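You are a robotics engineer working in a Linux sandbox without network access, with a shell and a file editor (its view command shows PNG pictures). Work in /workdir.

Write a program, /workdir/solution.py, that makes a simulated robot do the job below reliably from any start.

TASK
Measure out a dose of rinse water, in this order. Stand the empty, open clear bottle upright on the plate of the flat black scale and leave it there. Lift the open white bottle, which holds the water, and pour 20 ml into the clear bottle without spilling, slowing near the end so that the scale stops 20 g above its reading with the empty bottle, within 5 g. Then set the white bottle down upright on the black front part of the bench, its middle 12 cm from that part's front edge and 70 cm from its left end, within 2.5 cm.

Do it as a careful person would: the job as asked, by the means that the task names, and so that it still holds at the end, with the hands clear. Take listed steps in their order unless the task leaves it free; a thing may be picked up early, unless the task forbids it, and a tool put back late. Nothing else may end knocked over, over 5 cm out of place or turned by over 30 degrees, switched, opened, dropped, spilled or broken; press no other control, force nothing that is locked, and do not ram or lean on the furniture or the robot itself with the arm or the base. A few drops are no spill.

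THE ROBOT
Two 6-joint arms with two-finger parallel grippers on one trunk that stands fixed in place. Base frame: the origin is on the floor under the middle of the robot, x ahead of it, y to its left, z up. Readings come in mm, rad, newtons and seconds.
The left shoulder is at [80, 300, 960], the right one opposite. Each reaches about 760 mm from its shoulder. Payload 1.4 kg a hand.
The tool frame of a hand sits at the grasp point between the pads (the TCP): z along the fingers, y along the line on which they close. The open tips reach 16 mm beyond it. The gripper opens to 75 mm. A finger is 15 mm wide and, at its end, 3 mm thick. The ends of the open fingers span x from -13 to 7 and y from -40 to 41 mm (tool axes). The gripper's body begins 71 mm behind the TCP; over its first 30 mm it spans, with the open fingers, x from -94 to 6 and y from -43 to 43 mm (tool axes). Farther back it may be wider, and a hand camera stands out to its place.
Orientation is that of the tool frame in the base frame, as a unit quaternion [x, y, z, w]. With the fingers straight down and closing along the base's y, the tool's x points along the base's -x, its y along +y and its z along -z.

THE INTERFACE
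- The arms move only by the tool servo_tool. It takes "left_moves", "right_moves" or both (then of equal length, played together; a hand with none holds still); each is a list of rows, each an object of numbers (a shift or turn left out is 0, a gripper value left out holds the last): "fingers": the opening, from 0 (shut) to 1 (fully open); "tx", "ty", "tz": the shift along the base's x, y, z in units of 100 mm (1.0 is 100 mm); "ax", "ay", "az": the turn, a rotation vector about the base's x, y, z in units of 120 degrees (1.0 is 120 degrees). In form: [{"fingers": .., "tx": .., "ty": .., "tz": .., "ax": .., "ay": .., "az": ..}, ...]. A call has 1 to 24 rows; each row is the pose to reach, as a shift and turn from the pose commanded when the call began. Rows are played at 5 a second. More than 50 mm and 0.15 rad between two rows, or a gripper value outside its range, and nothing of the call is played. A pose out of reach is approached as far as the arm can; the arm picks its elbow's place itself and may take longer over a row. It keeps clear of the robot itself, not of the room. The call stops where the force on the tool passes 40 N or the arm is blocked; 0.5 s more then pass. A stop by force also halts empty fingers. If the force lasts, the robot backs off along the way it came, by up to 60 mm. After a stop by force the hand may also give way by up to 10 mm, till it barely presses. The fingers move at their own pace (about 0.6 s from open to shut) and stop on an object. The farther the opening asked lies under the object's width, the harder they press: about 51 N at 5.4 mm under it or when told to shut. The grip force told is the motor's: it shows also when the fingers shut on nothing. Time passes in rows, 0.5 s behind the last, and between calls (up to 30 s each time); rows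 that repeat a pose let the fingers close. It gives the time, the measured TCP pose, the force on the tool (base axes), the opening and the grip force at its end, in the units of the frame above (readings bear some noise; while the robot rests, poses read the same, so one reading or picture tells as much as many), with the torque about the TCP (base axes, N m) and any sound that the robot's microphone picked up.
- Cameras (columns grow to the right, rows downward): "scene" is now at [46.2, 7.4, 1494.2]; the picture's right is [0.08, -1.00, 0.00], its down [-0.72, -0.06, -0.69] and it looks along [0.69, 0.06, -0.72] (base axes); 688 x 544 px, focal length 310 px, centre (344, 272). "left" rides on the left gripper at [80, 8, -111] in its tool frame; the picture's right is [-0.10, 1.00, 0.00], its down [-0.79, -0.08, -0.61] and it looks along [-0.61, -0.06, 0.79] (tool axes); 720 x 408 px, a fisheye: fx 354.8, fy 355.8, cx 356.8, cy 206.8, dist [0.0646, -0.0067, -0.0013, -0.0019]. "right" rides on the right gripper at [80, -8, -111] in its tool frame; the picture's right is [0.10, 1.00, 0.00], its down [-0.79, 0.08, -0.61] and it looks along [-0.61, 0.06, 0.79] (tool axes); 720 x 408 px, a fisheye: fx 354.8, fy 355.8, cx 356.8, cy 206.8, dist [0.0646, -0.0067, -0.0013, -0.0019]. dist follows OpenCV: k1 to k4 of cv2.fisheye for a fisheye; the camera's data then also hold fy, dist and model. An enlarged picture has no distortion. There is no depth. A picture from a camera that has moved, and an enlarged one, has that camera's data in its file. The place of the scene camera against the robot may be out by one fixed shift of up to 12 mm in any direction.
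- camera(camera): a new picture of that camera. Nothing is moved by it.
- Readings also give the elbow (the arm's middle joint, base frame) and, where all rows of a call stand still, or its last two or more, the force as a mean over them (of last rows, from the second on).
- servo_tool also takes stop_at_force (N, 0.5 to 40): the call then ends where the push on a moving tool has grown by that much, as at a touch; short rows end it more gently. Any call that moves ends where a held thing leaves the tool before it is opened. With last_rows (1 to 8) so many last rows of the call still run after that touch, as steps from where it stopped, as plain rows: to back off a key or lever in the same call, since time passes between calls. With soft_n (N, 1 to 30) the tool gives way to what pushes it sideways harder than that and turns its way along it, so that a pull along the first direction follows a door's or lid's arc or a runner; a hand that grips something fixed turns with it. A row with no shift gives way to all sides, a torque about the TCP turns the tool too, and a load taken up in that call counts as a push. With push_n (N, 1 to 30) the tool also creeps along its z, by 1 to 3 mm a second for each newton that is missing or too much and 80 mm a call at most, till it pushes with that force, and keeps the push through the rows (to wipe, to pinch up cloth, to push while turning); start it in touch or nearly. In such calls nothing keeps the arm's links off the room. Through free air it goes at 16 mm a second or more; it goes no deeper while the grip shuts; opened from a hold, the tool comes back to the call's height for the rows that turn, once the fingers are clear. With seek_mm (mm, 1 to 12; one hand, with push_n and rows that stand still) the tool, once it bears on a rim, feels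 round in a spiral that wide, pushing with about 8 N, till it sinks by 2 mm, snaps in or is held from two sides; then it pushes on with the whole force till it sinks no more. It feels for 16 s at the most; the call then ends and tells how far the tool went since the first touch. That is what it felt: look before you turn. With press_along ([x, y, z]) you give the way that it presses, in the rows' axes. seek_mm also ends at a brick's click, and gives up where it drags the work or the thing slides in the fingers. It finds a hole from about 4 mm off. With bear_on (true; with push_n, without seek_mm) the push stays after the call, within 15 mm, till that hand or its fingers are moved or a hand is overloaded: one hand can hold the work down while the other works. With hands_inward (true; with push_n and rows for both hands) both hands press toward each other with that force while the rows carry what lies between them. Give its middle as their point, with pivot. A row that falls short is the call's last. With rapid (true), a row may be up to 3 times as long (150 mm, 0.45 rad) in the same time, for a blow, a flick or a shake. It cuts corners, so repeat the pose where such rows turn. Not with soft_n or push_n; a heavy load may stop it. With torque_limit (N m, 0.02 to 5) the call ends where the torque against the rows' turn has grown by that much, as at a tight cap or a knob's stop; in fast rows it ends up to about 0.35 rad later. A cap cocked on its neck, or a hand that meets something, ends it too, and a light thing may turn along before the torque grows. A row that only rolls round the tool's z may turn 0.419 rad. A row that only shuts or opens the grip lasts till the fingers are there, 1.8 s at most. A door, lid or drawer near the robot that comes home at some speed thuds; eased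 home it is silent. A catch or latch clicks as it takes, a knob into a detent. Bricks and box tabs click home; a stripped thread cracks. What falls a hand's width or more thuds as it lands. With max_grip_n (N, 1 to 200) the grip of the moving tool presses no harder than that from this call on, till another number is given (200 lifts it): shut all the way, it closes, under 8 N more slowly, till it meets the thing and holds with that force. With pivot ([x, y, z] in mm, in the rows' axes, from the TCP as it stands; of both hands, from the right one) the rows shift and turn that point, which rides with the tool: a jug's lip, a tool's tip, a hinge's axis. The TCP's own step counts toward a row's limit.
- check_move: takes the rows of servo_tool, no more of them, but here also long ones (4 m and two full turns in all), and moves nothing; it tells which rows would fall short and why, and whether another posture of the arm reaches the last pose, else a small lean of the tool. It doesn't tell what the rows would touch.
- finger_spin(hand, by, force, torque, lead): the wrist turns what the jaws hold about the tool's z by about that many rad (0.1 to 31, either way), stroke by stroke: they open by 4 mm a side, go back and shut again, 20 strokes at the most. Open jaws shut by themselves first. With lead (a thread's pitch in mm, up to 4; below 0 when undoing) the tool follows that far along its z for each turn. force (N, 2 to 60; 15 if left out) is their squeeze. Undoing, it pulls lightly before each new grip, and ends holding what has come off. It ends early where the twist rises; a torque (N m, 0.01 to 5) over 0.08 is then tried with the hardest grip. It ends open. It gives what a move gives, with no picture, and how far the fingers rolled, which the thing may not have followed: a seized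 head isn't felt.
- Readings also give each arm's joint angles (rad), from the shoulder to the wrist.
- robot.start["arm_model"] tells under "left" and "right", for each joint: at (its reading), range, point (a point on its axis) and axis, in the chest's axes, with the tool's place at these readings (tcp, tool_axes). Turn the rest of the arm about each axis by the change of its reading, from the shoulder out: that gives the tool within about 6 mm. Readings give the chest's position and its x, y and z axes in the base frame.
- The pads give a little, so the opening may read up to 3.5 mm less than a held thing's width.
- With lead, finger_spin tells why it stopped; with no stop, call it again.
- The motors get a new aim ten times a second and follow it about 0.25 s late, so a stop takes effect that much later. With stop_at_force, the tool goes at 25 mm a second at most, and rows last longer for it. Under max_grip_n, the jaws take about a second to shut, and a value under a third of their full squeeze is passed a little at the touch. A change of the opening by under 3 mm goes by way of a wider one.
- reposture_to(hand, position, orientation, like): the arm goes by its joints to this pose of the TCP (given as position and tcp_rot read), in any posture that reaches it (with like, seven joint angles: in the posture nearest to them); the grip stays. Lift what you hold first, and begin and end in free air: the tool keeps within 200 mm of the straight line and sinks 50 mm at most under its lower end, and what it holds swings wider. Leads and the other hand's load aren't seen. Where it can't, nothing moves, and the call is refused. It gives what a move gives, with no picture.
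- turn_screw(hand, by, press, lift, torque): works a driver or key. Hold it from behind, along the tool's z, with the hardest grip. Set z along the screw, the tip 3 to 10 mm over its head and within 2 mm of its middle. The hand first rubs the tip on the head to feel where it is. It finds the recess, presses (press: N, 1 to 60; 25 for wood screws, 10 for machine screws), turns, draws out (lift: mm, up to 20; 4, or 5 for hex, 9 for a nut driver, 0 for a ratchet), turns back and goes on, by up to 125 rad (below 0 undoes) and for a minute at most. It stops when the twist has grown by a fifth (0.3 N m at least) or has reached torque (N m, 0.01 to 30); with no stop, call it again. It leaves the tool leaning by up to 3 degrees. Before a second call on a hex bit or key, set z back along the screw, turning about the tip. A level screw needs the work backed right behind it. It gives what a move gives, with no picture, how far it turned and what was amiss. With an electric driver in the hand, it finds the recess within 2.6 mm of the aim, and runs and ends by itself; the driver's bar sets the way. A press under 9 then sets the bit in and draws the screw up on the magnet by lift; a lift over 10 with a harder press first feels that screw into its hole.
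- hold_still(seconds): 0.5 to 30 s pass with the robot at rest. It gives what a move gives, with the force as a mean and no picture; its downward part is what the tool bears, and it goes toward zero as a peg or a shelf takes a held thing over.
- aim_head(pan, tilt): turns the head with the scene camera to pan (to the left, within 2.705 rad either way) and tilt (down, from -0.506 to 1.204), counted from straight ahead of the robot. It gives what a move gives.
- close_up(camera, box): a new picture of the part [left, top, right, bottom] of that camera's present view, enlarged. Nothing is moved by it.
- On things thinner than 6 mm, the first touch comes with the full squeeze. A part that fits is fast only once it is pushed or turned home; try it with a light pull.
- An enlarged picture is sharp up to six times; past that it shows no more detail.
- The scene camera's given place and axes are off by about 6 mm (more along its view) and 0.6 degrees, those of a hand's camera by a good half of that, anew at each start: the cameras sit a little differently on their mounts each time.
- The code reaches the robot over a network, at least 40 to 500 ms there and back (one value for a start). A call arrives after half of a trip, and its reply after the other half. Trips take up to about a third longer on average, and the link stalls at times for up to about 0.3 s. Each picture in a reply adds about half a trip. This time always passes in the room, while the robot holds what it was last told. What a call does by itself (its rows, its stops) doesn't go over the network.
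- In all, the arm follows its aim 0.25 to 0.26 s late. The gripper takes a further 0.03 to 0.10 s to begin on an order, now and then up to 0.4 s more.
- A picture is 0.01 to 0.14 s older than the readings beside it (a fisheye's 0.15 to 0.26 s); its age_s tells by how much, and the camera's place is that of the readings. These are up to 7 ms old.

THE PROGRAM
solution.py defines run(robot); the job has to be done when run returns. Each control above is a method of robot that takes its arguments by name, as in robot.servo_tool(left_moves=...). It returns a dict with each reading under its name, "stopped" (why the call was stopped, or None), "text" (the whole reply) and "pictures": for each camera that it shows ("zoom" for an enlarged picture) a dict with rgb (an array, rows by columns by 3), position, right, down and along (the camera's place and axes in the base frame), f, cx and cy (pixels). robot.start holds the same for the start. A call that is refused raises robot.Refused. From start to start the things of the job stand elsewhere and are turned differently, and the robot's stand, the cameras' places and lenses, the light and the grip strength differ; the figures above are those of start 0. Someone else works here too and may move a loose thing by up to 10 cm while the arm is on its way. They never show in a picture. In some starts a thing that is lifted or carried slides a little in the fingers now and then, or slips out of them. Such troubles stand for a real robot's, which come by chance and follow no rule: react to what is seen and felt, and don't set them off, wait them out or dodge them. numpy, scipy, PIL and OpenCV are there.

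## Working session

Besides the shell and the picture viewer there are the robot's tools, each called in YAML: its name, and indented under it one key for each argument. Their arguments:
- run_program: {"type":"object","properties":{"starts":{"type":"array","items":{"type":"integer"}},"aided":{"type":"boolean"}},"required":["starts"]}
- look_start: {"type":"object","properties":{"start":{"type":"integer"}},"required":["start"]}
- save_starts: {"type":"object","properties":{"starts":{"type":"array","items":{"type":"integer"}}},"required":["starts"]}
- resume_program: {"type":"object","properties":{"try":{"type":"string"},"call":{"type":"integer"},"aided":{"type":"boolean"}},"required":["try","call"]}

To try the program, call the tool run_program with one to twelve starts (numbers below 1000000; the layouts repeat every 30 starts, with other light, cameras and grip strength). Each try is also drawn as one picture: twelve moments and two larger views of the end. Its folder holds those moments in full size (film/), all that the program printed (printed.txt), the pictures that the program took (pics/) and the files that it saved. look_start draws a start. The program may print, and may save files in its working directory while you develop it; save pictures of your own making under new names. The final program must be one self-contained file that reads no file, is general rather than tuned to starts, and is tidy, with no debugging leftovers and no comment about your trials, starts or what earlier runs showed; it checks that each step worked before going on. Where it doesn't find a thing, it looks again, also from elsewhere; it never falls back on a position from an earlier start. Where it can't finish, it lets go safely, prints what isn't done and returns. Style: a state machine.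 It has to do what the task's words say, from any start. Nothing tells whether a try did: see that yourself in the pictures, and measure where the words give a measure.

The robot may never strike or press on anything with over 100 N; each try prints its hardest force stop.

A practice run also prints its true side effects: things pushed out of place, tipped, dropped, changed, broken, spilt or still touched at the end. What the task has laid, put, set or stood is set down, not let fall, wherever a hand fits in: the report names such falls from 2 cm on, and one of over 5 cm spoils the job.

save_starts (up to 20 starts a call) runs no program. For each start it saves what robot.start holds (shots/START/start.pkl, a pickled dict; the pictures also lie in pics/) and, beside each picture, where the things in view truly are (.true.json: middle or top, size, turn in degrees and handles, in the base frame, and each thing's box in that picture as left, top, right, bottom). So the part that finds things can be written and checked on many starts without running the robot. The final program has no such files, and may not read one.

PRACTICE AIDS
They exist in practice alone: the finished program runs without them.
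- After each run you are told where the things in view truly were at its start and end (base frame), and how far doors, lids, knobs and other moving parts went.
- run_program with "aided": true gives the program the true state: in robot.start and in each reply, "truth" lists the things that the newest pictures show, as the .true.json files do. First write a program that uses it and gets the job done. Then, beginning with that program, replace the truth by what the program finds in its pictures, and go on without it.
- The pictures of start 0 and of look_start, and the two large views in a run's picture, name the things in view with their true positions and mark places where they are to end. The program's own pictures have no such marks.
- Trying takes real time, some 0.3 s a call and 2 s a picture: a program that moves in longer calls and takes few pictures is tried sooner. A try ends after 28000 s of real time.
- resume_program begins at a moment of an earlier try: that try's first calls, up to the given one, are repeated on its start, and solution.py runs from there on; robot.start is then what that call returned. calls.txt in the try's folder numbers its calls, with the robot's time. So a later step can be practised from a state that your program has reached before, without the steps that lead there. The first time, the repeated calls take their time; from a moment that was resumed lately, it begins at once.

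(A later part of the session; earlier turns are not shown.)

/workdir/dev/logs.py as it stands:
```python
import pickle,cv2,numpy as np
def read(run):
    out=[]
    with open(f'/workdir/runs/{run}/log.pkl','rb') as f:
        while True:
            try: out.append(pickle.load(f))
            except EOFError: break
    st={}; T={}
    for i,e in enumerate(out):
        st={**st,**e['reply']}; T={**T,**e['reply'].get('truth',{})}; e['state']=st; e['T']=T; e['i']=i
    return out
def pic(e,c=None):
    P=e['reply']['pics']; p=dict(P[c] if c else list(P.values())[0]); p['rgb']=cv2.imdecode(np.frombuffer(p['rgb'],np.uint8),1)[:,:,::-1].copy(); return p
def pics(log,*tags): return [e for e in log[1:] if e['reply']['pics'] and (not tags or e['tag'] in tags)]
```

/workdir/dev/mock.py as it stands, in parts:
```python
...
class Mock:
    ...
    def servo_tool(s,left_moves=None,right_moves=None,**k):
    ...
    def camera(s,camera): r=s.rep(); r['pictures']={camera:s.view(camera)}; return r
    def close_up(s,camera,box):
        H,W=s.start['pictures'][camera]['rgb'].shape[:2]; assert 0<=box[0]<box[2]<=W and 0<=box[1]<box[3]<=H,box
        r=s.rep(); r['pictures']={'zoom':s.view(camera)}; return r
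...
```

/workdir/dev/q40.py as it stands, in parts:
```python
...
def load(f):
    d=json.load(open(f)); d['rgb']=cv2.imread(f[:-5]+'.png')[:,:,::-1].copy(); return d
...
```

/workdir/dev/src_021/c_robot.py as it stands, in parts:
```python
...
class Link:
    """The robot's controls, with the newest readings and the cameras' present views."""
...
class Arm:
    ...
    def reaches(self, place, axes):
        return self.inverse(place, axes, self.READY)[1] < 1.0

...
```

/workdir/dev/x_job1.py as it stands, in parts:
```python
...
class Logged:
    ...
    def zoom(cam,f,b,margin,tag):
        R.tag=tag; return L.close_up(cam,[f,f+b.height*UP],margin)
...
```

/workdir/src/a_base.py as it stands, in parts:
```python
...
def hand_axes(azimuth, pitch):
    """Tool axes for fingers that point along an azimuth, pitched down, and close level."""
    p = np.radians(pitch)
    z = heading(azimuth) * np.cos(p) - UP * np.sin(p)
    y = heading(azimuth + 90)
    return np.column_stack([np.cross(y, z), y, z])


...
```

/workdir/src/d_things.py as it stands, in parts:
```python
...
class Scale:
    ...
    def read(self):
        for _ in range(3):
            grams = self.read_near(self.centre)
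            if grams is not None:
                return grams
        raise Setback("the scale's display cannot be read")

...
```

View /workdir/v/a.png

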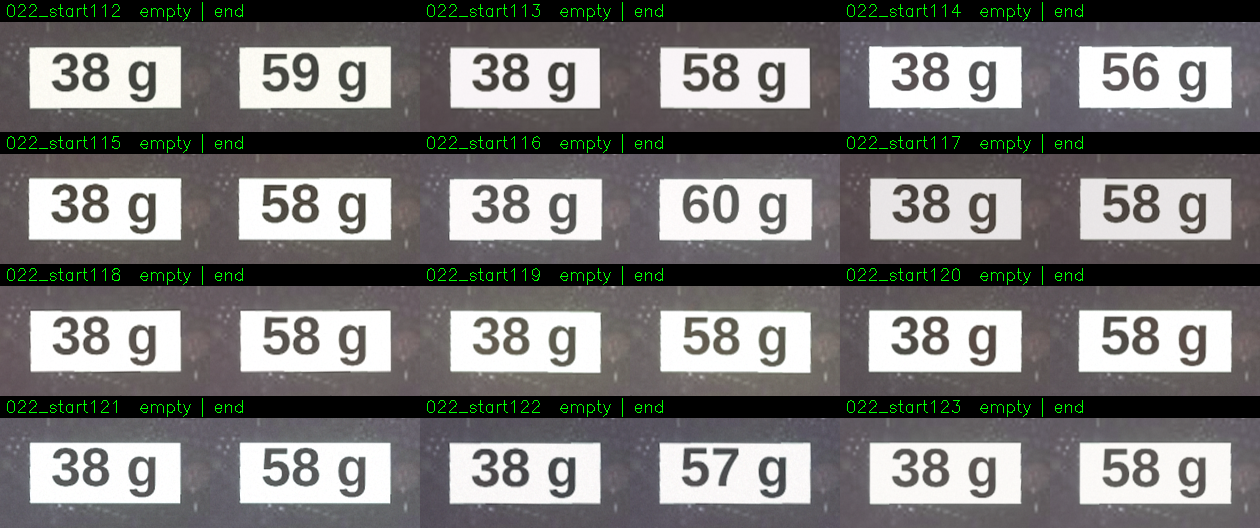

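run_program:
  starts: [124,125,126,127,128,129,130,131,132,133,134,135]

```text
start 124: the program ran to its end; ended at 203 s after 164 calls; force stops 0; side effects: none; picture: runs/023_start124/film.png
truly, at the start (base frame, mm): clear spray bottle middle [614.0, 329.0, 850.0], turned 164.0 degrees; parcel scale pan top [626.0, 70.0, 778.0], turned -90.0 degrees; alcohol refill bottle middle [632.0, -134.0, 835.0], turned 86.0 degrees; repair bench top [840.0, -40.0, 760.0], turned -90.0 degrees; red refill cap middle [600.0, -250.0, 768.0], turned -90.0 degrees; parcel scale tare button middle [522.0, 15.0, 779.0], slid to -0.0 (shut 0.0, open 2.0); parcel scale middle [608.0, 70.0, 769.0], turned -90.0 degrees; red socket switch middle [750.0, 303.0, 798.0], turned to -12.0 degrees (shut -12.0, open 12.0); spray button middle [676.0, 528.0, 776.0], slid to -0.0 (shut 0.0, open 5.0); white phone frame middle [777.0, -319.0, 764.0], turned -63.0 degrees; steel screw tray middle [783.0, 120.0, 766.0], turned -86.0 degrees
truly, at the end (base frame, mm): clear spray bottle middle [597.0, 54.0, 868.0], turned 128.0 degrees; parcel scale pan top [626.0, 70.0, 778.0], turned -90.0 degrees; alcohol refill bottle middle [514.0, -138.0, 835.0], turned 96.0 degrees; repair bench top [840.0, -40.0, 760.0], turned -90.0 degrees
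truly, parts that move: parcel scale tare button slides from 0 (shut) to 2 (open) mm: -0 at the start, -0 to -0 on the way, -0 at the end; red socket switch turns from -12 (shut) to 12 (open) degrees: -12 at the start, -12 to -12 on the way, -12 at the end; spray button slides from 0 (shut) to 5 (open) mm: -0 at the start, -0 to -0 on the way, -0 at the end
Poured 19 g; the white bottle stands 5 mm from its goal.

start 125: the program ran to its end; ended at 385 s after 238 calls; force stops 0; side effects: none; picture: runs/023_start125/film.png
truly, at the start (base frame, mm): clear spray bottle middle [523.0, 141.0, 850.0], turned -11.0 degrees; parcel scale pan top [568.0, -2.0, 778.0], turned -90.0 degrees; alcohol refill bottle middle [581.0, -180.0, 835.0], turned 149.0 degrees; repair bench top [840.0, -140.0, 760.0], turned -90.0 degrees; red refill cap middle [600.0, -350.0, 768.0], turned -90.0 degrees; parcel scale tare button middle [464.0, -57.0, 779.0], slid to -0.0 (shut 0.0, open 2.0); spray button middle [676.0, 428.0, 776.0], slid to -0.0 (shut 0.0, open 5.0); parcel scale middle [550.0, -2.0, 769.0], turned -90.0 degrees; white spray head middle [777.0, 459.0, 776.0], turned -73.0 degrees; red socket switch middle [750.0, 203.0, 798.0], turned to -12.0 degrees (shut -12.0, open 12.0); white phone frame middle [777.0, -419.0, 764.0], turned -63.0 degrees; steel screw tray middle [725.0, 48.0, 766.0], turned -86.0 degrees
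truly, at the end (base frame, mm): clear spray bottle middle [569.0, -6.0, 868.0], turned -27.0 degrees; parcel scale pan top [568.0, -2.0, 778.0], turned -90.0 degrees; alcohol refill bottle middle [510.0, -239.0, 835.0], turned 142.0 degrees; repair bench top [840.0, -140.0, 760.0], turned -90.0 degrees
truly, parts that move: parcel scale tare button slides from 0 (shut) to 2 (open) mm: -0 at the start, -0 to -0 on the way, -0 at the end; spray button slides from 0 (shut) to 5 (open) mm: -0 at the start, -0 to -0 on the way, -0 at the end; red socket switch turns from -12 (shut) to 12 (open) degrees: -12 at the start, -12 to -12 on the way, -12 at the end
the pour was cut short
Poured 19 g; the white bottle stands 1 mm from its goal.

start 126: the program ran to its end; ended at 276 s after 176 calls; force stops 0; side effects: none; picture: runs/023_start126/film.png
truly, at the start (base frame, mm): clear spray bottle middle [483.0, 173.0, 850.0], turned 159.0 degrees; parcel scale pan top [518.0, 3.0, 778.0], turned -90.0 degrees; alcohol refill bottle middle [519.0, -199.0, 835.0], turned -32.0 degrees; repair bench top [790.0, -140.0, 760.0], turned -90.0 degrees; red refill cap middle [550.0, -350.0, 768.0], turned -90.0 degrees; parcel scale tare button middle [414.0, -52.0, 779.0], slid to -0.0 (shut 0.0, open 2.0); spray button middle [626.0, 428.0, 776.0], slid to -0.0 (shut 0.0, open 5.0); white spray head middle [727.0, 459.0, 776.0], turned -73.0 degrees; red socket switch middle [700.0, 203.0, 798.0], turned to -12.0 degrees (shut -12.0, open 12.0); parcel scale middle [500.0, 3.0, 769.0], turned -90.0 degrees; white phone frame middle [727.0, -419.0, 764.0], turned -63.0 degrees; steel screw tray middle [675.0, 53.0, 766.0], turned -86.0 degrees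; large phone battery middle [782.0, -229.0, 783.0], turned -93.0 degrees; white tablet middle [789.0, -224.0, 773.0], turned -95.0 degrees; opened smartphone middle [793.0, -231.0, 782.0], turned -93.0 degrees; black tablet middle [802.0, -234.0, 764.0], turned -93.0 degrees
truly, at the end (base frame, mm): clear spray bottle middle [519.0, 0.0, 868.0], turned 141.0 degrees; parcel scale pan top [518.0, 3.0, 778.0], turned -90.0 degrees; alcohol refill bottle middle [465.0, -236.0, 835.0], turned -38.0 degrees; repair bench top [790.0, -140.0, 760.0], turned -90.0 degrees
truly, parts that move: parcel scale tare button slides from 0 (shut) to 2 (open) mm: -0 at the start, -0 to -0 on the way, -0 at the end; spray button slides from 0 (shut) to 5 (open) mm: -0 at the start, -0 to -0 on the way, -0 at the end; red socket switch turns from -12 (shut) to 12 (open) degrees: -12 at the start, -12 to -12 on the way, -12 at the end
Poured 20 g; the white bottle stands 5 mm from its goal.

start 127: the program ran to its end; ended at 321 s after 231 calls; force stops 0; side effects: none; picture: runs/023_start127/film.png
truly, at the start (base frame, mm): clear spray bottle middle [614.0, 273.0, 850.0], turned 132.0 degrees; parcel scale pan top [625.0, 70.0, 778.0], turned -90.0 degrees; alcohol refill bottle middle [635.0, -135.0, 835.0], turned -179.0 degrees; repair bench top [840.0, -40.0, 760.0], turned -90.0 degrees; red refill cap middle [600.0, -250.0, 768.0], turned -90.0 degrees; parcel scale tare button middle [521.0, 15.0, 779.0], slid to -0.0 (shut 0.0, open 2.0); parcel scale middle [607.0, 70.0, 769.0], turned -90.0 degrees; red socket switch middle [750.0, 303.0, 798.0], turned to -12.0 degrees (shut -12.0, open 12.0); spray button middle [676.0,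 528.0, 776.0], slid to -0.0 (shut 0.0, open 5.0); white phone frame middle [777.0, -319.0, 764.0], turned -63.0 degrees; white spray head middle [777.0, 559.0, 776.0], turned -73.0 degrees; steel screw tray middle [782.0, 120.0, 766.0], turned -86.0 degrees
truly, at the end (base frame, mm): clear spray bottle middle [607.0, 45.0, 868.0], turned 98.0 degrees; parcel scale pan top [625.0, 70.0, 778.0], turned -90.0 degrees; alcohol refill bottle middle [511.0, -136.0, 835.0], turned 177.0 degrees; repair bench top [840.0, -40.0, 760.0], turned -90.0 degrees
truly, parts that move: parcel scale tare button slides from 0 (shut) to 2 (open) mm: -0 at the start, -0 to -0 on the way, -0 at the end; red socket switch turns from -12 (shut) to 12 (open) degrees: -12 at the start, -12 to -12 on the way, -12 at the end; spray button slides from 0 (shut) to 5 (open) mm: -0 at the start, -0 to -0 on the way, -0 at the end
FETCH_WHITE: the right arm was stopped: stopped in row 4 (right hand): the held thing left the tool; the commanded pose is now the measured one
Poured 22 g; the white bottle stands 3 mm from its goal.

start 128: the program ran to its end; ended at 299 s after 177 calls; force stops 0; side effects: none; picture: runs/023_start128/film.png
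truly, at the start (base frame, mm): clear spray bottle middle [642.0, 315.0, 850.0], turned -47.0 degrees; parcel scale pan top [669.0, 70.0, 778.0], turned -90.0 degrees; alcohol refill bottle middle [696.0, -93.0, 835.0], turned 92.0 degrees; repair bench top [890.0, -40.0, 760.0], turned -90.0 degrees; red refill cap middle [650.0, -250.0, 768.0], turned -90.0 degrees; parcel scale tare button middle [565.0, 15.0, 779.0], slid to -0.0 (shut 0.0, open 2.0); parcel scale middle [651.0, 70.0, 769.0], turned -90.0 degrees; red socket switch middle [800.0, 303.0, 798.0], turned to -12.0 degrees (shut -12.0, open 12.0)
truly, at the end (base frame, mm): clear spray bottle middle [646.0, 46.0, 868.0], turned -86.0 degrees; parcel scale pan top [669.0, 70.0, 778.0], turned -90.0 degrees; alcohol refill bottle middle [560.0, -141.0, 835.0], turned 95.0 degrees; repair bench top [890.0, -40.0, 760.0], turned -90.0 degrees
truly, parts that move: parcel scale tare button slides from 0 (shut) to 2 (open) mm: -0 at the start, -0 to -0 on the way, -0 at the end; red socket switch turns from -12 (shut) to 12 (open) degrees: -12 at the start, -12 to -12 on the way, -12 at the end; spray button slides from 0 (shut) to 5 (open) mm: -0 at the start, -0 to -0 on the way, -0 at the end
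Poured 21 g; the white bottle stands 3 mm from its goal.

start 129: the program ran to its end; ended at 266 s after 192 calls; force stops 0; side effects: none; picture: runs/023_start129/film.png
truly, at the start (base frame, mm): clear spray bottle middle [584.0, 225.0, 850.0], turned 30.0 degrees; parcel scale pan top [618.0, 49.0, 778.0], turned -90.0 degrees; alcohol refill bottle middle [619.0, -120.0, 835.0], turned -118.0 degrees; repair bench top [890.0, -90.0, 760.0], turned -90.0 degrees; red refill cap middle [650.0, -300.0, 768.0], turned -90.0 degrees; parcel scale tare button middle [514.0, -6.0, 779.0], slid to -0.0 (shut 0.0, open 2.0); parcel scale middle [600.0, 49.0, 769.0], turned -90.0 degrees; spray button middle [726.0, 478.0, 776.0], slid to -0.0 (shut 0.0, open 5.0); red socket switch middle [800.0, 253.0, 798.0], turned to -12.0 degrees (shut -12.0, open 12.0); white spray head middle [827.0, 509.0, 776.0], turned -73.0 degrees; steel screw tray middle [775.0, 99.0, 766.0], turned -86.0 degrees
truly, at the end (base frame, mm): clear spray bottle middle [593.0, 31.0, 868.0], turned 3.0 degrees; parcel scale pan top [618.0, 49.0, 778.0], turned -90.0 degrees; alcohol refill bottle middle [563.0, -187.0, 835.0], turned -124.0 degrees; repair bench top [890.0, -90.0, 760.0], turned -90.0 degrees
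truly, parts that move: parcel scale tare button slides from 0 (shut) to 2 (open) mm: -0 at the start, -0 to -0 on the way, -0 at the end; spray button slides from 0 (shut) to 5 (open) mm: -0 at the start, -0 to -0 on the way, -0 at the end; red socket switch turns from -12 (shut) to 12 (open) degrees: -12 at the start, -12 to -12 on the way, -12 at the end
Poured 20 g; the white bottle stands 3 mm from its goal.

start 130: the program ran to its end; ended at 314 s after 184 calls; force stops 0; side effects: none; picture: runs/023_start130/film.png
truly, at the start (base frame, mm): clear spray bottle middle [513.0, 254.0, 850.0], turned -158.0 degrees; parcel scale pan top [518.0, 96.0, 778.0], turned -90.0 degrees; alcohol refill bottle middle [542.0, -83.0, 835.0], turned -28.0 degrees; repair bench top [790.0, -40.0, 760.0], turned -90.0 degrees; red refill cap middle [550.0, -250.0, 768.0], turned -90.0 degrees; parcel scale middle [500.0, 96.0, 769.0], turned -90.0 degrees; parcel scale tare button middle [414.0, 41.0, 779.0], slid to -0.0 (shut 0.0, open 2.0); red socket switch middle [700.0, 303.0, 798.0], turned to -12.0 degrees (shut -12.0, open 12.0); spray button middle [626.0, 528.0, 776.0], slid to -0.0 (shut 0.0, open 5.0); steel screw tray middle [675.0, 146.0, 766.0], turned -86.0 degrees; white phone frame middle [727.0, -319.0, 764.0], turned -63.0 degrees; white spray head middle [727.0, 559.0, 776.0], turned -73.0 degrees; main circuit board middle [741.0, -468.0, 761.0], turned -91.0 degrees; large phone battery middle [782.0, -129.0, 783.0], turned -93.0 degrees; toothbrush middle [780.0, -500.0, 768.0], turned 86.0 degrees; white tablet middle [789.0, -124.0, 773.0], turned -95.0 degrees
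truly, at the end (base frame, mm): clear spray bottle middle [509.0, 82.0, 868.0], turned 173.0 degrees; parcel scale pan top [518.0, 96.0, 778.0], turned -90.0 degrees; alcohol refill bottle middle [463.0, -135.0, 835.0], turned -29.0 degrees; repair bench top [790.0, -40.0, 760.0], turned -90.0 degrees
truly, parts that move: parcel scale tare button slides from 0 (shut) to 2 (open) mm: -0 at the start, -0 to -0 on the way, -0 at the end; red socket switch turns from -12 (shut) to 12 (open) degrees: -12 at the start, -12 to -12 on the way, -12 at the end; spray button slides from 0 (shut) to 5 (open) mm: -0 at the start, -0 to -0 on the way, -0 at the end
Poured 22 g; the white bottle stands 3 mm from its goal.

start 131: the program ran to its end; ended at 1730 s after 834 calls; force stops 0; side effects: spray bottle tipped; picture: runs/023_start131/film.png
truly, at the start (base frame, mm): clear spray bottle middle [555.0, 230.0, 850.0], turned -77.0 degrees; parcel scale pan top [564.0, 20.0, 778.0], turned -90.0 degrees; alcohol refill bottle middle [573.0, -137.0, 835.0], turned 54.0 degrees; repair bench top [790.0, -90.0, 760.0], turned -90.0 degrees; red refill cap middle [550.0, -300.0, 768.0], turned -90.0 degrees; parcel scale tare button middle [460.0, -35.0, 779.0], slid to -0.0 (shut 0.0, open 2.0); spray button middle [626.0, 478.0, 776.0], slid to -0.0 (shut 0.0, open 5.0); red socket switch middle [700.0, 253.0, 798.0], turned to -12.0 degrees (shut -12.0, open 12.0); parcel scale middle [546.0, 20.0, 769.0], turned -90.0 degrees; white spray head middle [727.0, 509.0, 776.0], turned -73.0 degrees; white phone frame middle [727.0, -369.0, 764.0], turned -63.0 degrees; steel screw tray middle [721.0, 70.0, 766.0], turned -86.0 degrees; large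 phone battery middle [782.0, -179.0, 783.0], turned -93.0 degrees; white tablet middle [789.0, -174.0, 773.0], turned -95.0 degrees; opened smartphone middle [793.0, -181.0, 782.0], turned -93.0 degrees; repaired blue phone middle [815.0, 380.0, 764.0], turned -12.0 degrees
truly, at the end (base frame, mm): clear spray bottle middle [614.0, 69.0, 810.0], turned -167.0 degrees; parcel scale pan top [564.0, 20.0, 778.0], turned -90.0 degrees; alcohol refill bottle middle [573.0, -137.0, 835.0], turned 54.0 degrees; repair bench top [790.0, -90.0, 760.0], turned -90.0 degrees
truly, parts that move: parcel scale tare button slides from 0 (shut) to 2 (open) mm: -0 at the start, -0 to -0 on the way, -0 at the end; spray button slides from 0 (shut) to 5 (open) mm: -0 at the start, -0 to -0 on the way, -0 at the end; red socket switch turns from -12 (shut) to 12 (open) degrees: -12 at the start, -12 to -12 on the way, -12 at the end
PLACE_CLEAR: the left arm was stopped: stopped in row 9 (left hand): the held thing left the tool; the commanded pose is now the measured one
SURVEY: the clear bottle is not to be seen
SURVEY: the clear bottle is not to be seen
SURVEY: the clear bottle is not to be seen
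SURVEY: the clear bottle is not to be seen
SURVEY: the clear bottle is not to be seen
SURVEY: the clear bottle is not to be seen
SURVEY: the clear bottle is not to be seen
SURVEY: the clear bottle is not to be seen
SURVEY: the clear bottle is not to be seen
SURVEY: the clear bottle is not to be seen
SURVEY: the clear bottle is not to be seen
SURVEY: the clear bottle is not to be seen
SURVEY: the clear bottle is not to be seen
SURVEY: the clear bottle is not to be seen
SURVEY: the clear bottle is not to be seen
SURVEY: the clear bottle is not to be seen
SURVEY: the clear bottle is not to be seen
SURVEY: the clear bottle is not to be seen
SURVEY: the clear bottle is not to be seen
SURVEY: the clear bottle is not to be seen
Not done: stand the clear bottle on the scale, pour the dose, set the white bottle down at its goal

start 132: the program ran to its end; ended at 301 s after 197 calls; force stops 0; side effects: none; picture: runs/023_start132/film.png
truly, at the start (base frame, mm): clear spray bottle middle [534.0, 249.0, 850.0], turned -47.0 degrees; parcel scale pan top [568.0, 100.0, 778.0], turned -90.0 degrees; alcohol refill bottle middle [578.0, -101.0, 835.0], turned 153.0 degrees; repair bench top [840.0, -40.0, 760.0], turned -90.0 degrees; red refill cap middle [600.0, -250.0, 768.0], turned -90.0 degrees; parcel scale middle [550.0, 100.0, 769.0], turned -90.0 degrees; parcel scale tare button middle [464.0, 45.0, 779.0], slid to -0.0 (shut 0.0, open 2.0); red socket switch middle [750.0, 303.0, 798.0], turned to -12.0 degrees (shut -12.0, open 12.0); spray button middle [676.0, 528.0, 776.0], slid to -0.0 (shut 0.0, open 5.0); steel screw tray middle [725.0, 150.0, 766.0], turned -86.0 degrees; white phone frame middle [777.0, -319.0, 764.0],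 turned -63.0 degrees; white spray head middle [777.0, 559.0, 776.0], turned -73.0 degrees
truly, at the end (base frame, mm): clear spray bottle middle [545.0, 76.0, 868.0], turned -76.0 degrees; parcel scale pan top [568.0, 100.0, 778.0], turned -90.0 degrees; alcohol refill bottle middle [513.0, -135.0, 835.0], turned 150.0 degrees; repair bench top [840.0, -40.0, 760.0], turned -90.0 degrees
truly, parts that move: parcel scale tare button slides from 0 (shut) to 2 (open) mm: -0 at the start, -0 to -0 on the way, -0 at the end; red socket switch turns from -12 (shut) to 12 (open) degrees: -12 at the start, -12 to -12 on the way, -12 at the end; spray button slides from 0 (shut) to 5 (open) mm: -0 at the start, -0 to -0 on the way, -0 at the end
Poured 20 g; the white bottle stands 5 mm from its goal.

start 133: the program ran to its end; ended at 321 s after 254 calls; force stops 0; side effects: none; picture: runs/023_start133/film.png
truly, at the start (base frame, mm): clear spray bottle middle [585.0, 264.0, 850.0], turned -34.0 degrees; parcel scale pan top [568.0, 49.0, 778.0], turned -90.0 degrees; alcohol refill bottle middle [609.0, -144.0, 835.0], turned -10.0 degrees; repair bench top [840.0, -90.0, 760.0], turned -90.0 degrees; red refill cap middle [600.0, -300.0, 768.0], turned -90.0 degrees; parcel scale middle [550.0, 49.0, 769.0], turned -90.0 degrees; parcel scale tare button middle [464.0, -6.0, 779.0], slid to -0.0 (shut 0.0, open 2.0); red socket switch middle [750.0, 253.0, 798.0], turned to -12.0 degrees (shut -12.0, open 12.0); white spray head middle [777.0, 509.0, 776.0], turned -73.0 degrees; steel screw tray middle [725.0, 99.0, 766.0], turned -86.0 degrees; white phone frame middle [777.0, -369.0, 764.0], turned -63.0 degrees
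truly, at the end (base frame, mm): clear spray bottle middle [558.0, 38.0, 868.0], turned -65.0 degrees; parcel scale pan top [568.0, 49.0, 778.0], turned -90.0 degrees; alcohol refill bottle middle [513.0, -190.0, 835.0], turned -13.0 degrees; repair bench top [840.0, -90.0, 760.0], turned -90.0 degrees
truly, parts that move: parcel scale tare button slides from 0 (shut) to 2 (open) mm: -0 at the start, -0 to -0 on the way, -0 at the end; red socket switch turns from -12 (shut) to 12 (open) degrees: -12 at the start, -12 to -12 on the way, -12 at the end; spray button slides from 0 (shut) to 5 (open) mm: -0 at the start, -0 to -0 on the way, -0 at the end
the pour was cut short
Poured 19 g; the white bottle stands 2 mm from its goal.

start 134: the program ran to its end; ended at 231 s after 191 calls; force stops 0; side effects: none; picture: runs/023_start134/film.png
truly, at the start (base frame, mm): clear spray bottle middle [586.0, 173.0, 850.0], turned 109.0 degrees; parcel scale pan top [644.0, 20.0, 778.0], turned -90.0 degrees; alcohol refill bottle middle [645.0, -157.0, 835.0], turned 143.0 degrees; repair bench top [890.0, -90.0, 760.0], turned -90.0 degrees; red refill cap middle [650.0, -300.0, 768.0], turned -90.0 degrees; parcel scale tare button middle [540.0, -35.0, 779.0], slid to -0.0 (shut 0.0, open 2.0); parcel scale middle [626.0, 20.0, 769.0], turned -90.0 degrees; spray button middle [726.0, 478.0, 776.0], slid to -0.0 (shut 0.0, open 5.0); red socket switch middle [800.0, 253.0, 798.0], turned to -12.0 degrees (shut -12.0, open 12.0); white spray head middle [827.0, 509.0, 776.0], turned -73.0 degrees
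truly, at the end (base frame, mm): clear spray bottle middle [617.0, 4.0, 868.0], turned 87.0 degrees; parcel scale pan top [644.0, 20.0, 778.0], turned -90.0 degrees; alcohol refill bottle middle [562.0, -187.0, 835.0], turned 140.0 degrees; repair bench top [890.0, -90.0, 760.0], turned -90.0 degrees
truly, parts that move: parcel scale tare button slides from 0 (shut) to 2 (open) mm: -0 at the start, -0 to -0 on the way, -0 at the end; spray button slides from 0 (shut) to 5 (open) mm: -0 at the start, -0 to -0 on the way, -0 at the end; red socket switch turns from -12 (shut) to 12 (open) degrees: -12 at the start, -12 to -12 on the way, -12 at the end
Poured 20 g; the white bottle stands 2 mm from its goal.

start 135: the program ran to its end; ended at 281 s after 244 calls; force stops 0; side effects: none; picture: runs/023_start135/film.png
truly, at the start (base frame, mm): clear spray bottle middle [592.0, 173.0, 850.0], turned -135.0 degrees; parcel scale pan top [608.0, 20.0, 778.0], turned -90.0 degrees; alcohol refill bottle middle [650.0, -178.0, 835.0], turned 32.0 degrees; repair bench top [840.0, -90.0, 760.0], turned -90.0 degrees; red refill cap middle [600.0, -300.0, 768.0], turned -90.0 degrees; parcel scale tare button middle [504.0, -35.0, 779.0], slid to -0.0 (shut 0.0, open 2.0); spray button middle [676.0, 478.0, 776.0], slid to -0.0 (shut 0.0, open 5.0); parcel scale middle [590.0, 20.0, 769.0], turned -90.0 degrees; red socket switch middle [750.0, 253.0, 798.0], turned to -12.0 degrees (shut -12.0, open 12.0); white spray head middle [777.0, 509.0, 776.0], turned -73.0 degrees; white phone frame middle [777.0, -369.0, 764.0], turned -63.0 degrees
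truly, at the end (base frame, mm): clear spray bottle middle [576.0, 5.0, 868.0], turned -160.0 degrees; parcel scale pan top [608.0, 20.0, 778.0], turned -90.0 degrees; alcohol refill bottle middle [514.0, -187.0, 835.0], turned 38.0 degrees; repair bench top [840.0, -90.0, 760.0], turned -90.0 degrees
truly, parts that move: parcel scale tare button slides from 0 (shut) to 2 (open) mm: -0 at the start, -0 to -0 on the way, -0 at the end; spray button slides from 0 (shut) to 5 (open) mm: -0 at the start, -0 to -0 on the way, -0 at the end; red socket switch turns from -12 (shut) to 12 (open) degrees: -12 at the start, -12 to -12 on the way, -12 at the end
the pour was cut short
Poured 19 g; the white bottle stands 3 mm from its goal.
```

View /workdir/runs/023_start131/film.png

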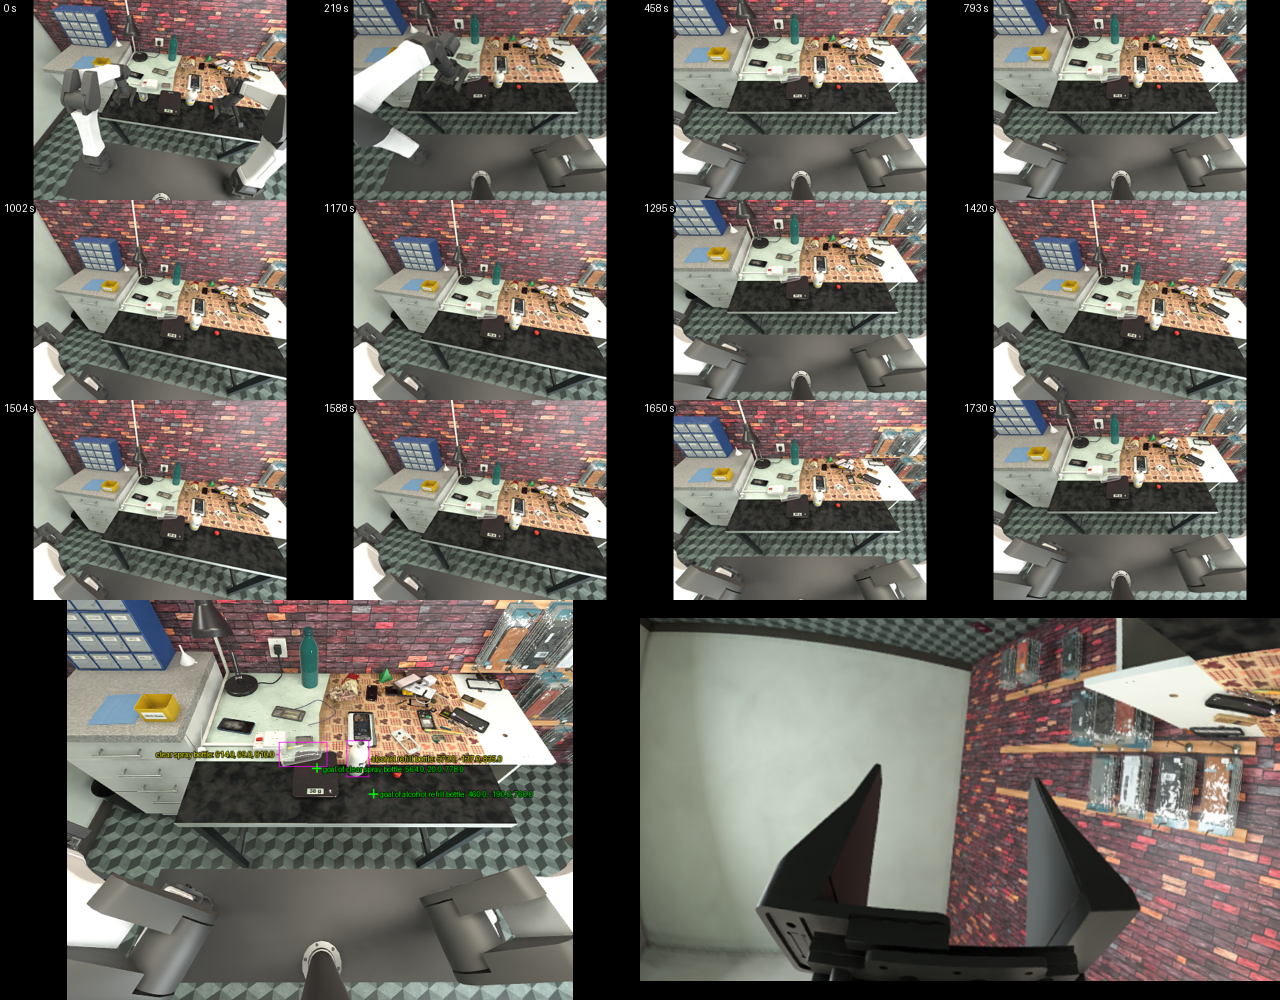

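```bash
cd /workdir && sed -n 10,45p runs/023_start131/calls.txt | tr '\n' ';'; ls runs/023_start131/pics | head -60 | tr '\n' ' '; ls runs/023_start131/film; grep -l "left the tool" runs/*/printed.txt | while read f; do echo $f; grep -B3 -A3 "left the tool" $f | cut -c1-200 | head -8; done
```

```text
10 19.8 s close_up;11 20.4 s close_up;12 21.5 s close_up;13 26.9 s servo_tool;14 27.3 s camera;15 28.2 s close_up;16 29.4 s camera;17 31.9 s servo_tool;18 32.3 s camera;19 34.7 s servo_tool;20 35.0 s camera;21 37.6 s servo_tool;22 38.0 s camera;23 40.3 s servo_tool;24 43.0 s servo_tool;25 44.7 s servo_tool;26 47.0 s servo_tool;27 47.4 s close_up;28 50.2 s servo_tool;29 52.2 s servo_tool;30 54.5 s servo_tool;31 55.5 s servo_tool;32 61.0 s servo_tool;33 62.4 s aim_head;34 62.7 s camera;35 63.8 s close_up;36 64.4 s close_up;37 64.9 s close_up;38 65.4 s close_up;39 71.9 s servo_tool;40 72.2 s camera;41 74.2 s servo_tool;42 76.7 s servo_tool;43 82.0 s servo_tool;44 83.4 s aim_head;45 83.8 s camera;000_left.json 000_left.png 000_right.json 000_right.png 000_scene.json 000_scene.png 009_scene.json 009_scene.png 010_zoom.json 010_zoom.png 011_zoom.json 011_zoom.png 012_zoom.json 012_zoom.png 013_zoom.json 013_zoom.png 014_zoom.json 014_zoom.png 017_left.json 017_left.png 018_zoom.json 018_zoom.png 019_left.json 019_left.png 021_left.json 021_left.png 024_left.json 024_left.png 027_left.json 027_left.png 033_zoom.json 033_zoom.png 043_scene.json 043_scene.png 044_zoom.json 044_zoom.png 045_zoom.json 045_zoom.png 046_zoom.json 046_zoom.png 047_zoom.json 047_zoom.png 050_left.json 050_left.png 056_scene.json 056_scene.png 057_zoom.json 057_zoom.png 058_zoom.json 058_zoom.png 059_zoom.json 059_zoom.png 062_left.json 062_left.png 068_scene.json 068_scene.png 069_zoom.json 069_zoom.png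 070_zoom.json 070_zoom.png 00_0s.png
01_219s.png
02_458s.png
03_793s.png
04_1002s.png
05_1170s.png
06_1295s.png
07_1420s.png
08_1504s.png
09_1588s.png
10_1650s.png
11_1730s.png
runs/014_start7/printed.txt
  88.5 # 57   sight white bottle 8 [0.86] arm-true [-0.3  3.1  4.2] skew [ 0.1  1.1 -0.2] slip [-1.3 -0.7  0.4] tilt 0
  88.5 # 57     off centre 0.6
  91.1 # 58   approached; true foot [ 635. -135.  760.] 0 was [ 635. -135.  760.]
   !! 61 servo_tool stopped in row 4 (right hand): the held thing left the tool; the commanded pose is now the measured one [('stopped in row 4 (right hand)', 'the held thing left the tool; the comman
  97.2 # 61   qualities []
FETCH_WHITE: the right arm was stopped: stopped in row 4 (right hand): the held thing left the tool; the commanded pose is now the measured one
  97.2 # 61 RECOVER [168 s]
  99.4 # 62 SURVEY [171 s]
runs/018_start20/printed.txt
  90.6 # 65 BRING [263 s]
  90.6 # 66   look_for clear bottle 12 [1.07] [ 3.7 -0.7  0. ]
  92.2 # 68   sight clear bottle 14 [0.96] arm-true [ 2.2  6.1 -8.4] skew [-1.6 -2.2  1.6] slip [-1.3 -3.  -1.9] tilt 0
   !! 69 servo_tool stopped in row 5 (right hand): the held thing left the tool; the commanded pose is now the measured one [('stopped in row 5 (right hand)', 'the held thing left the tool; the comman
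  95.4 # 69   qualities []
BRING: the right arm was stopped: stopped in row 5 (right hand): the held thing left the tool; the commanded pose is now the measured one
  95.4 # 69 RECOVER [288 s]
  97.5 # 70 SURVEY [291 s]
runs/018_start28/printed.txt
  87.0 # 67 BRING [261 s]
  87.0 # 68   look_for clear bottle 12 [1.04] [-4.3 -1.6  0. ]
  88.6 # 70   sight clear bottle 14 [1.01] arm-true [ 3.2  6.6 -3.9] skew [-1.8 -0.2  1.9] slip [3.8 5.4 1.8] tilt 0
   !! 71 servo_tool stopped in row 5 (right hand): the held thing left the tool; the commanded pose is now the measured one [('stopped in row 5 (right hand)', 'the held thing left the tool; the comman
  91.5 # 71   qualities []
BRING: the right arm was stopped: stopped in row 5 (right hand): the held thing left the tool; the commanded pose is now the measured one
  91.5 # 71 RECOVER [284 s]
  93.5 # 72 SURVEY [286 s]
runs/019_start28/printed.txt
   !! 71 servo_tool stopped in row 5 (right hand): the held thing left the tool; the commanded pose is now the measured one [('stopped in row 5 (right hand)', 'the held thing left the tool; the comman
BRING: the right arm was stopped: stopped in row 5 (right hand): the held thing left the tool; the commanded pose is now the measured one
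 229.5 #183   grams 38 tilt 81.0 read 81.0 true 78 lip [1.5 5.6 9.8]
   !! 185 servo_tool None [('left hand out of reach, approached as far as the arm can', 'row 7 (row 7: the arm would meet the other arm; short by 5.0 mm and 0.035 rad)')]
 266.3 #188 step tilt 81.5 read 81.8 true 78 lip [1.7 6.9 9.8]
runs/022_start118/printed.txt
BRING: the right arm was stopped: stopped in row 4 (right hand): the held thing left the tool; the commanded pose is now the measured one
Poured 20 g; the white bottle stands 6 mm from its goal.
runs/022_start123/printed.txt
FETCH_WHITE: the right arm was stopped: stopped in row 4 (right hand): the held thing left the tool; the commanded pose is now the measured one
Poured 20 g; the white bottle stands 5 mm from its goal.
runs/023_start127/printed.txt
FETCH_WHITE: the right arm was stopped: stopped in row 4 (right hand): the held thing left the tool; the commanded pose is now the measured one
Poured 22 g; the white bottle stands 3 mm from its goal.
runs/023_start131/printed.txt
PLACE_CLEAR: the left arm was stopped: stopped in row 9 (left hand): the held thing left the tool; the commanded pose is now the measured one
SURVEY: the clear bottle is not to be seen
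SURVEY: the clear bottle is not to be seen
SURVEY: the clear bottle is not to be seen
```

```bash
cd /workdir && cp -r src dev/src_022 && cat > solution.py <<'E'
import numpy as np
def run(robot):
    def show(tag, r):
        for t in r.get('truth', []):
            if 'clear' in t['name']: print(tag, {k: v for k, v in t.items() if k != 'name'})
        print('   ', {k: r.get(k) for k in ('clock', 'left_position', 'left_gripper_width', 'left_grasp_force', 'left_contact_force')}, r.get('text', '')[:200] if tag == 'start' else '')
    show('start', robot.start)
    show('scene', robot.close_up(camera='scene', box=[250, 130, 430, 310]))
    show('left', robot.camera(camera='left'))
    robot.servo_tool(left_moves=[{'fingers': 1.0}] * 5)
    show('opened', robot.close_up(camera='scene', box=[250, 130, 430, 310]))
    show('left', robot.camera(camera='left'))
E
```

```text
(no output)
```

resume_program:
  try: "023_start131"
  call: 28
  aided: true

```text
start 131: the program ran to its end; ended at 55 s after 5 calls; force stops 0; side effects: spray bottle tipped; picture: runs/024_start131/film.png
truly, at the start (base frame, mm): clear spray bottle middle [555.0, 230.0, 850.0], turned -77.0 degrees; parcel scale pan top [564.0, 20.0, 778.0], turned -90.0 degrees; alcohol refill bottle middle [573.0, -137.0, 835.0], turned 54.0 degrees; repair bench top [790.0, -90.0, 760.0], turned -90.0 degrees; red refill cap middle [550.0, -300.0, 768.0], turned -90.0 degrees; parcel scale tare button middle [460.0, -35.0, 779.0], slid to -0.0 (shut 0.0, open 2.0); spray button middle [626.0, 478.0, 776.0], slid to -0.0 (shut 0.0, open 5.0); red socket switch middle [700.0, 253.0, 798.0], turned to -12.0 degrees (shut -12.0, open 12.0); parcel scale middle [546.0, 20.0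, 769.0], turned -90.0 degrees; white spray head middle [727.0, 509.0, 776.0], turned -73.0 degrees; white phone frame middle [727.0, -369.0, 764.0], turned -63.0 degrees; steel screw tray middle [721.0, 70.0, 766.0], turned -86.0 degrees; large phone battery middle [782.0, -179.0, 783.0], turned -93.0 degrees; white tablet middle [789.0, -174.0, 773.0], turned -95.0 degrees; opened smartphone middle [793.0, -181.0, 782.0], turned -93.0 degrees; repaired blue phone middle [815.0, 380.0, 764.0], turned -12.0 degrees
truly, at the end (base frame, mm): clear spray bottle middle [614.0, 69.0, 810.0], turned -167.0 degrees; parcel scale pan top [564.0, 20.0, 778.0], turned -90.0 degrees; alcohol refill bottle middle [573.0, -137.0, 835.0], turned 54.0 degrees; repair bench top [790.0, -90.0, 760.0], turned -90.0 degrees; parcel scale middle [546.0, 20.0, 769.0], turned -90.0 degrees; parcel scale tare button middle [460.0, -35.0, 779.0], slid to -0.0 (shut 0.0, open 2.0); steel screw tray middle [721.0, 70.0, 766.0], turned -86.0 degrees; red socket switch middle [700.0, 253.0, 798.0], turned to -12.0 degrees (shut -12.0, open 12.0); large phone battery middle [782.0, -179.0, 783.0], turned -93.0 degrees; white tablet middle [789.0, -174.0, 773.0], turned -95.0 degrees; opened smartphone middle [793.0, -181.0, 782.0], turned -93.0 degrees; stripped donor phone middle [900.0, 150.0, 763.0], turned -15.0 degrees; black tablet middle [802.0, -184.0, 764.0], turned -93.0 degrees; purple wire middle [924.0, 6.0, 762.0]; red refill cap middle [550.0, -300.0, 768.0], turned -90.0 degrees; repaired blue phone middle [815.0, 380.0, 764.0], turned -12.0 degrees
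truly, parts that move: parcel scale tare button slides from 0 (shut) to 2 (open) mm: -0 at the start, -0 to -0 on the way, -0 at the end; spray button slides from 0 (shut) to 5 (open) mm: -0 at the start, -0 to -0 on the way, -0 at the end; red socket switch turns from -12 (shut) to 12 (open) degrees: -12 at the start, -12 to -12 on the way, -12 at the end
start {'centre': [596.0, 64.0, 811.0], 'size': [67.0, 65.0, 181.0], 'yaw': -167.0, 'tilt': 89, 'foot_top_z': [773.0, 848.0]}
    {'clock': 50.2, 'left_position': [558.2, 73.7, 929.6], 'left_gripper_width': 50.9, 'left_grasp_force': 0.0, 'left_contact_force': [-0.8, 0.0, -1.2]} clock: 50.2
left_position: [558.2, 73.7, 929.6]
left_tcp_rot: [0.217, 0.85, -0.096, 0.47]
left_contact_force: [-0.8, 0.0, -1.2]
left_torque: [-0.04, -0.05, -0.06]
left_gripper_width: 50.9
left_grasp_f
scene {'centre': [609.0, 67.0, 811.0], 'size': [67.0, 65.0, 181.0], 'yaw': -167.0, 'tilt': 89, 'foot_top_z': [769.0, 853.0]}
    {'clock': None, 'left_position': None, 'left_gripper_width': None, 'left_grasp_force': None, 'left_contact_force': None} 
left {'centre': [611.0, 68.0, 811.0], 'size': [67.0, 65.0, 181.0], 'yaw': -167.0, 'tilt': 89, 'foot_top_z': [767.0, 854.0]}
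    {'clock': None, 'left_position': None, 'left_gripper_width': None, 'left_grasp_force': None, 'left_contact_force': None} 
opened {'centre': [614.0, 69.0, 810.0], 'size': [67.0, 65.0, 181.0], 'yaw': -167.0, 'tilt': 89, 'foot_top_z': [764.0, 856.0]}
    {'clock': None, 'left_position': None, 'left_gripper_width': None, 'left_grasp_force': None, 'left_contact_force': None} 
left {'centre': [614.0, 69.0, 810.0], 'size': [67.0, 65.0, 181.0], 'yaw': -167.0, 'tilt': 89, 'foot_top_z': [764.0, 856.0]}
    {'clock': None, 'left_position': None, 'left_gripper_width': None, 'left_grasp_force': None, 'left_contact_force': None}
```

```bash
cd /workdir && cp dev/solution_022.py solution.py && ls runs/024_start131/pics runs/024_start131/film | tr '\n' ' ' && python - <<'E'
import cv2,glob,numpy as np
fs=sorted(glob.glob('runs/024_start131/pics/*zoom.png'))[-2:]
a=[cv2.resize(cv2.imread(f),(600,600)) for f in fs[:1]]
l=cv2.imread(sorted(glob.glob('runs/024_start131/pics/*left.png'))[-1])
z=cv2.imread('runs/023_start131/pics/047_zoom.png'); print(z.shape)
s=cv2.imread('runs/023_start131/pics/050_left.png')
top=np.hstack([a[0],cv2.resize(z,(600,600))]); bot=np.hstack([cv2.resize(l,(600,340)),cv2.resize(s,(600,340))])
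cv2.imwrite('v/a.png',np.vstack([top,bot]))
E
```

```text
runs/024_start131/film: 00_0s.png 01_8s.png 02_16s.png 03_16s.png 04_22s.png 05_27s.png 06_32s.png 07_38s.png 08_43s.png 09_43s.png 10_50s.png 11_55s.png  runs/024_start131/pics: 038_zoom.json 038_zoom.png 039_left.json 039_left.png 041_zoom.json 041_zoom.png 042_left.json 042_left.png (544, 688, 3)
```

View /workdir/v/a.png

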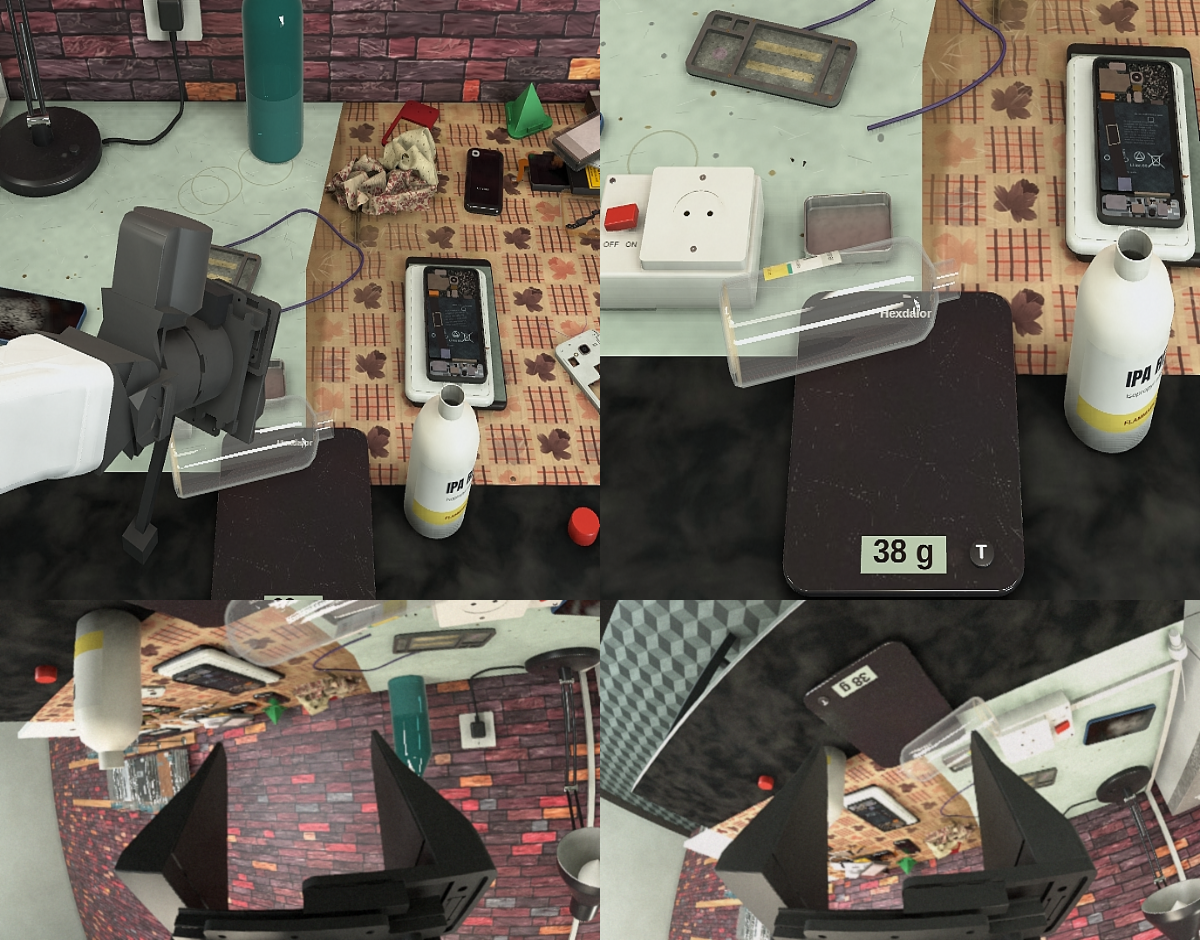

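```bash
cd /workdir && cat dev/V.py && cat > dev/f1.py <<'E'
import pickle,sys,numpy as np
np.set_printoptions(precision=2,suppress=True,linewidth=200)
exec(open('/workdir/solution.py').read().split('# ---- dev')[0])
class R: start=pickle.load(open('/workdir/shots/11/start.pkl','rb'))
L=Link(R)
for h,a in L.arms.items():
    print(h,a.points,a.joint_axes,a.limits,a.zero,a.tcp,sep='\n')
a=L.arms['left']
for p in (110,100,90,80,70,60,50,40):
    ok=[r for r in range(300,800,10) if a.reaches(np.array([a.base[0]+r,300,800.]),hand_axes(0,p))]
    print(p,ok[:1],ok[-1:])
for p in (-10,0,10,20,30):
    ok=[r for r in range(300,800,10) if a.reaches(np.array([a.base[0]+r,300,890.]),hand_axes(0,p))]
    print('up',p,ok[:1],ok[-1:])
E
python dev/f1.py
```

```text
import sys,time,json,pickle; sys.path.insert(0,'/workdir/dev')
for f in ('a_base','b1_scale','b2_fit'): exec(open(f'/workdir/src/{f}.py').read())
import os
for f in ('b3_see',):
    if os.path.exists(f'/workdir/src/{f}.py'): exec(open(f'/workdir/src/{f}.py').read())
from logs import *; from mont import mont
np.set_printoptions(precision=1,suppress=True,linewidth=200)
CLEAR,WHITE=CLEAR_BOTTLE,WHITE_BOTTLE
NAME={id(CLEAR):'clear spray bottle',id(WHITE):'alcohol refill bottle'}
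def tfoot(e,b):
    t=e['T'][NAME[id(b)]]; return np.array([*t['centre'][:2],t['foot_top_z'][0]])
def toolpose(e,h):
    S=e['state']; return np.array(S[h+'_position']), Rotation.from_quat(S[h+'_tcp_rot']).as_matrix()
def toolpic(e,h):
    p=Picture(pic(e)); P,R=toolpose(e,h)
    p.origin=R.T@(p.origin-P); p.axes=p.axes@R; return p
def draw(p,marks,k=1,im=None,col=(0,255,0),gamma=1):
    if im is None:
        im=cv2.resize(np.ascontiguousarray(p.rgb[:,:,::-1]),None,fx=k,fy=k,interpolation=cv2.INTER_CUBIC); im=(255*(im/255)**gamma).astype(np.uint8)
    a=(p.project(marks[:,0])+.5)*k-.5; d=unit(p.project(marks[:,0]+.1*marks[:,1])-p.project(marks[:,0]))
    for q,v in zip(a,d):
        if np.abs(q).max()<5000:
            cv2.circle(im,tuple(np.round(q*16).astype(int)),20,col,-1,cv2.LINE_AA,4)
    return im
def moved(marks,R,t):
    m=marks@R.T; m[:,0]+=t; return m
def free5(p,foot,pivot,xy,z,deg):
    r=unit((foot-p.origin)*[1,1,0]); s=np.cross(UP,r); d=np.linalg.norm((foot-p.origin)[:2])
    return [slide(xy*r),swing(p,UP,np.degrees(xy/d),p.origin),slide(z*UP),swing(p,r,deg,pivot),swing(p,s,deg,pivot)]
left
[[  60.   300.   919.2]
 [  80.   299.9  960.1]
 [ 198.2  299.3 1196.2]
 [ 440.8  298.2 1127.3]
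 [ 480.9  298.  1053.5]
 [ 441.6  298.5 1018. ]]
[[ 0.    0.   -1.  ]
 [ 0.    1.    0.  ]
 [ 0.    1.    0.  ]
 [ 0.    1.    0.  ]
 [ 1.   -0.    0.01]
 [-0.01 -0.01  1.  ]]
[[-2.58  3.02]
 [-1.54  2.06]
 [ 0.03  3.05]
 [-1.54  1.54]
 [ 0.03  3.11]
 [-2.06  2.06]]
[ 0.    0.46  1.62  1.05  1.58 -0.  ]
[398.6 299.8 886.7]
right
[[  60.  -300.   919.2]
 [  80.  -299.9  960.1]
 [ 198.5 -299.4 1196. ]
 [ 440.7 -298.4 1125.3]
 [ 479.3 -298.3 1050.9]
 [ 439.4 -298.7 1016. ]]
[[ 0.    0.    1.  ]
 [-0.    1.    0.  ]
 [-0.    1.    0.  ]
 [-0.    1.    0.  ]
 [-1.   -0.    0.01]
 [-0.01 -0.01 -1.  ]]
[[-2.58  3.02]
 [-1.54  2.06]
 [ 0.03  3.05]
 [-1.54  1.54]
 [ 0.03  3.11]
 [-2.06  2.06]]
[ 0.    0.47  1.63  1.06  1.58 -0.  ]
[ 393.9 -300.   885.5]
110 [300] [390]
100 [300] [440]
90 [300] [480]
80 [300] [520]
70 [300] [560]
60 [300] [610]
50 [300] [650]
40 [300] [680]
up -10 [600] [770]
up 0 [500] [770]
up 10 [350] [760]
up 20 [310] [740]
up 30 [300] [710]
```

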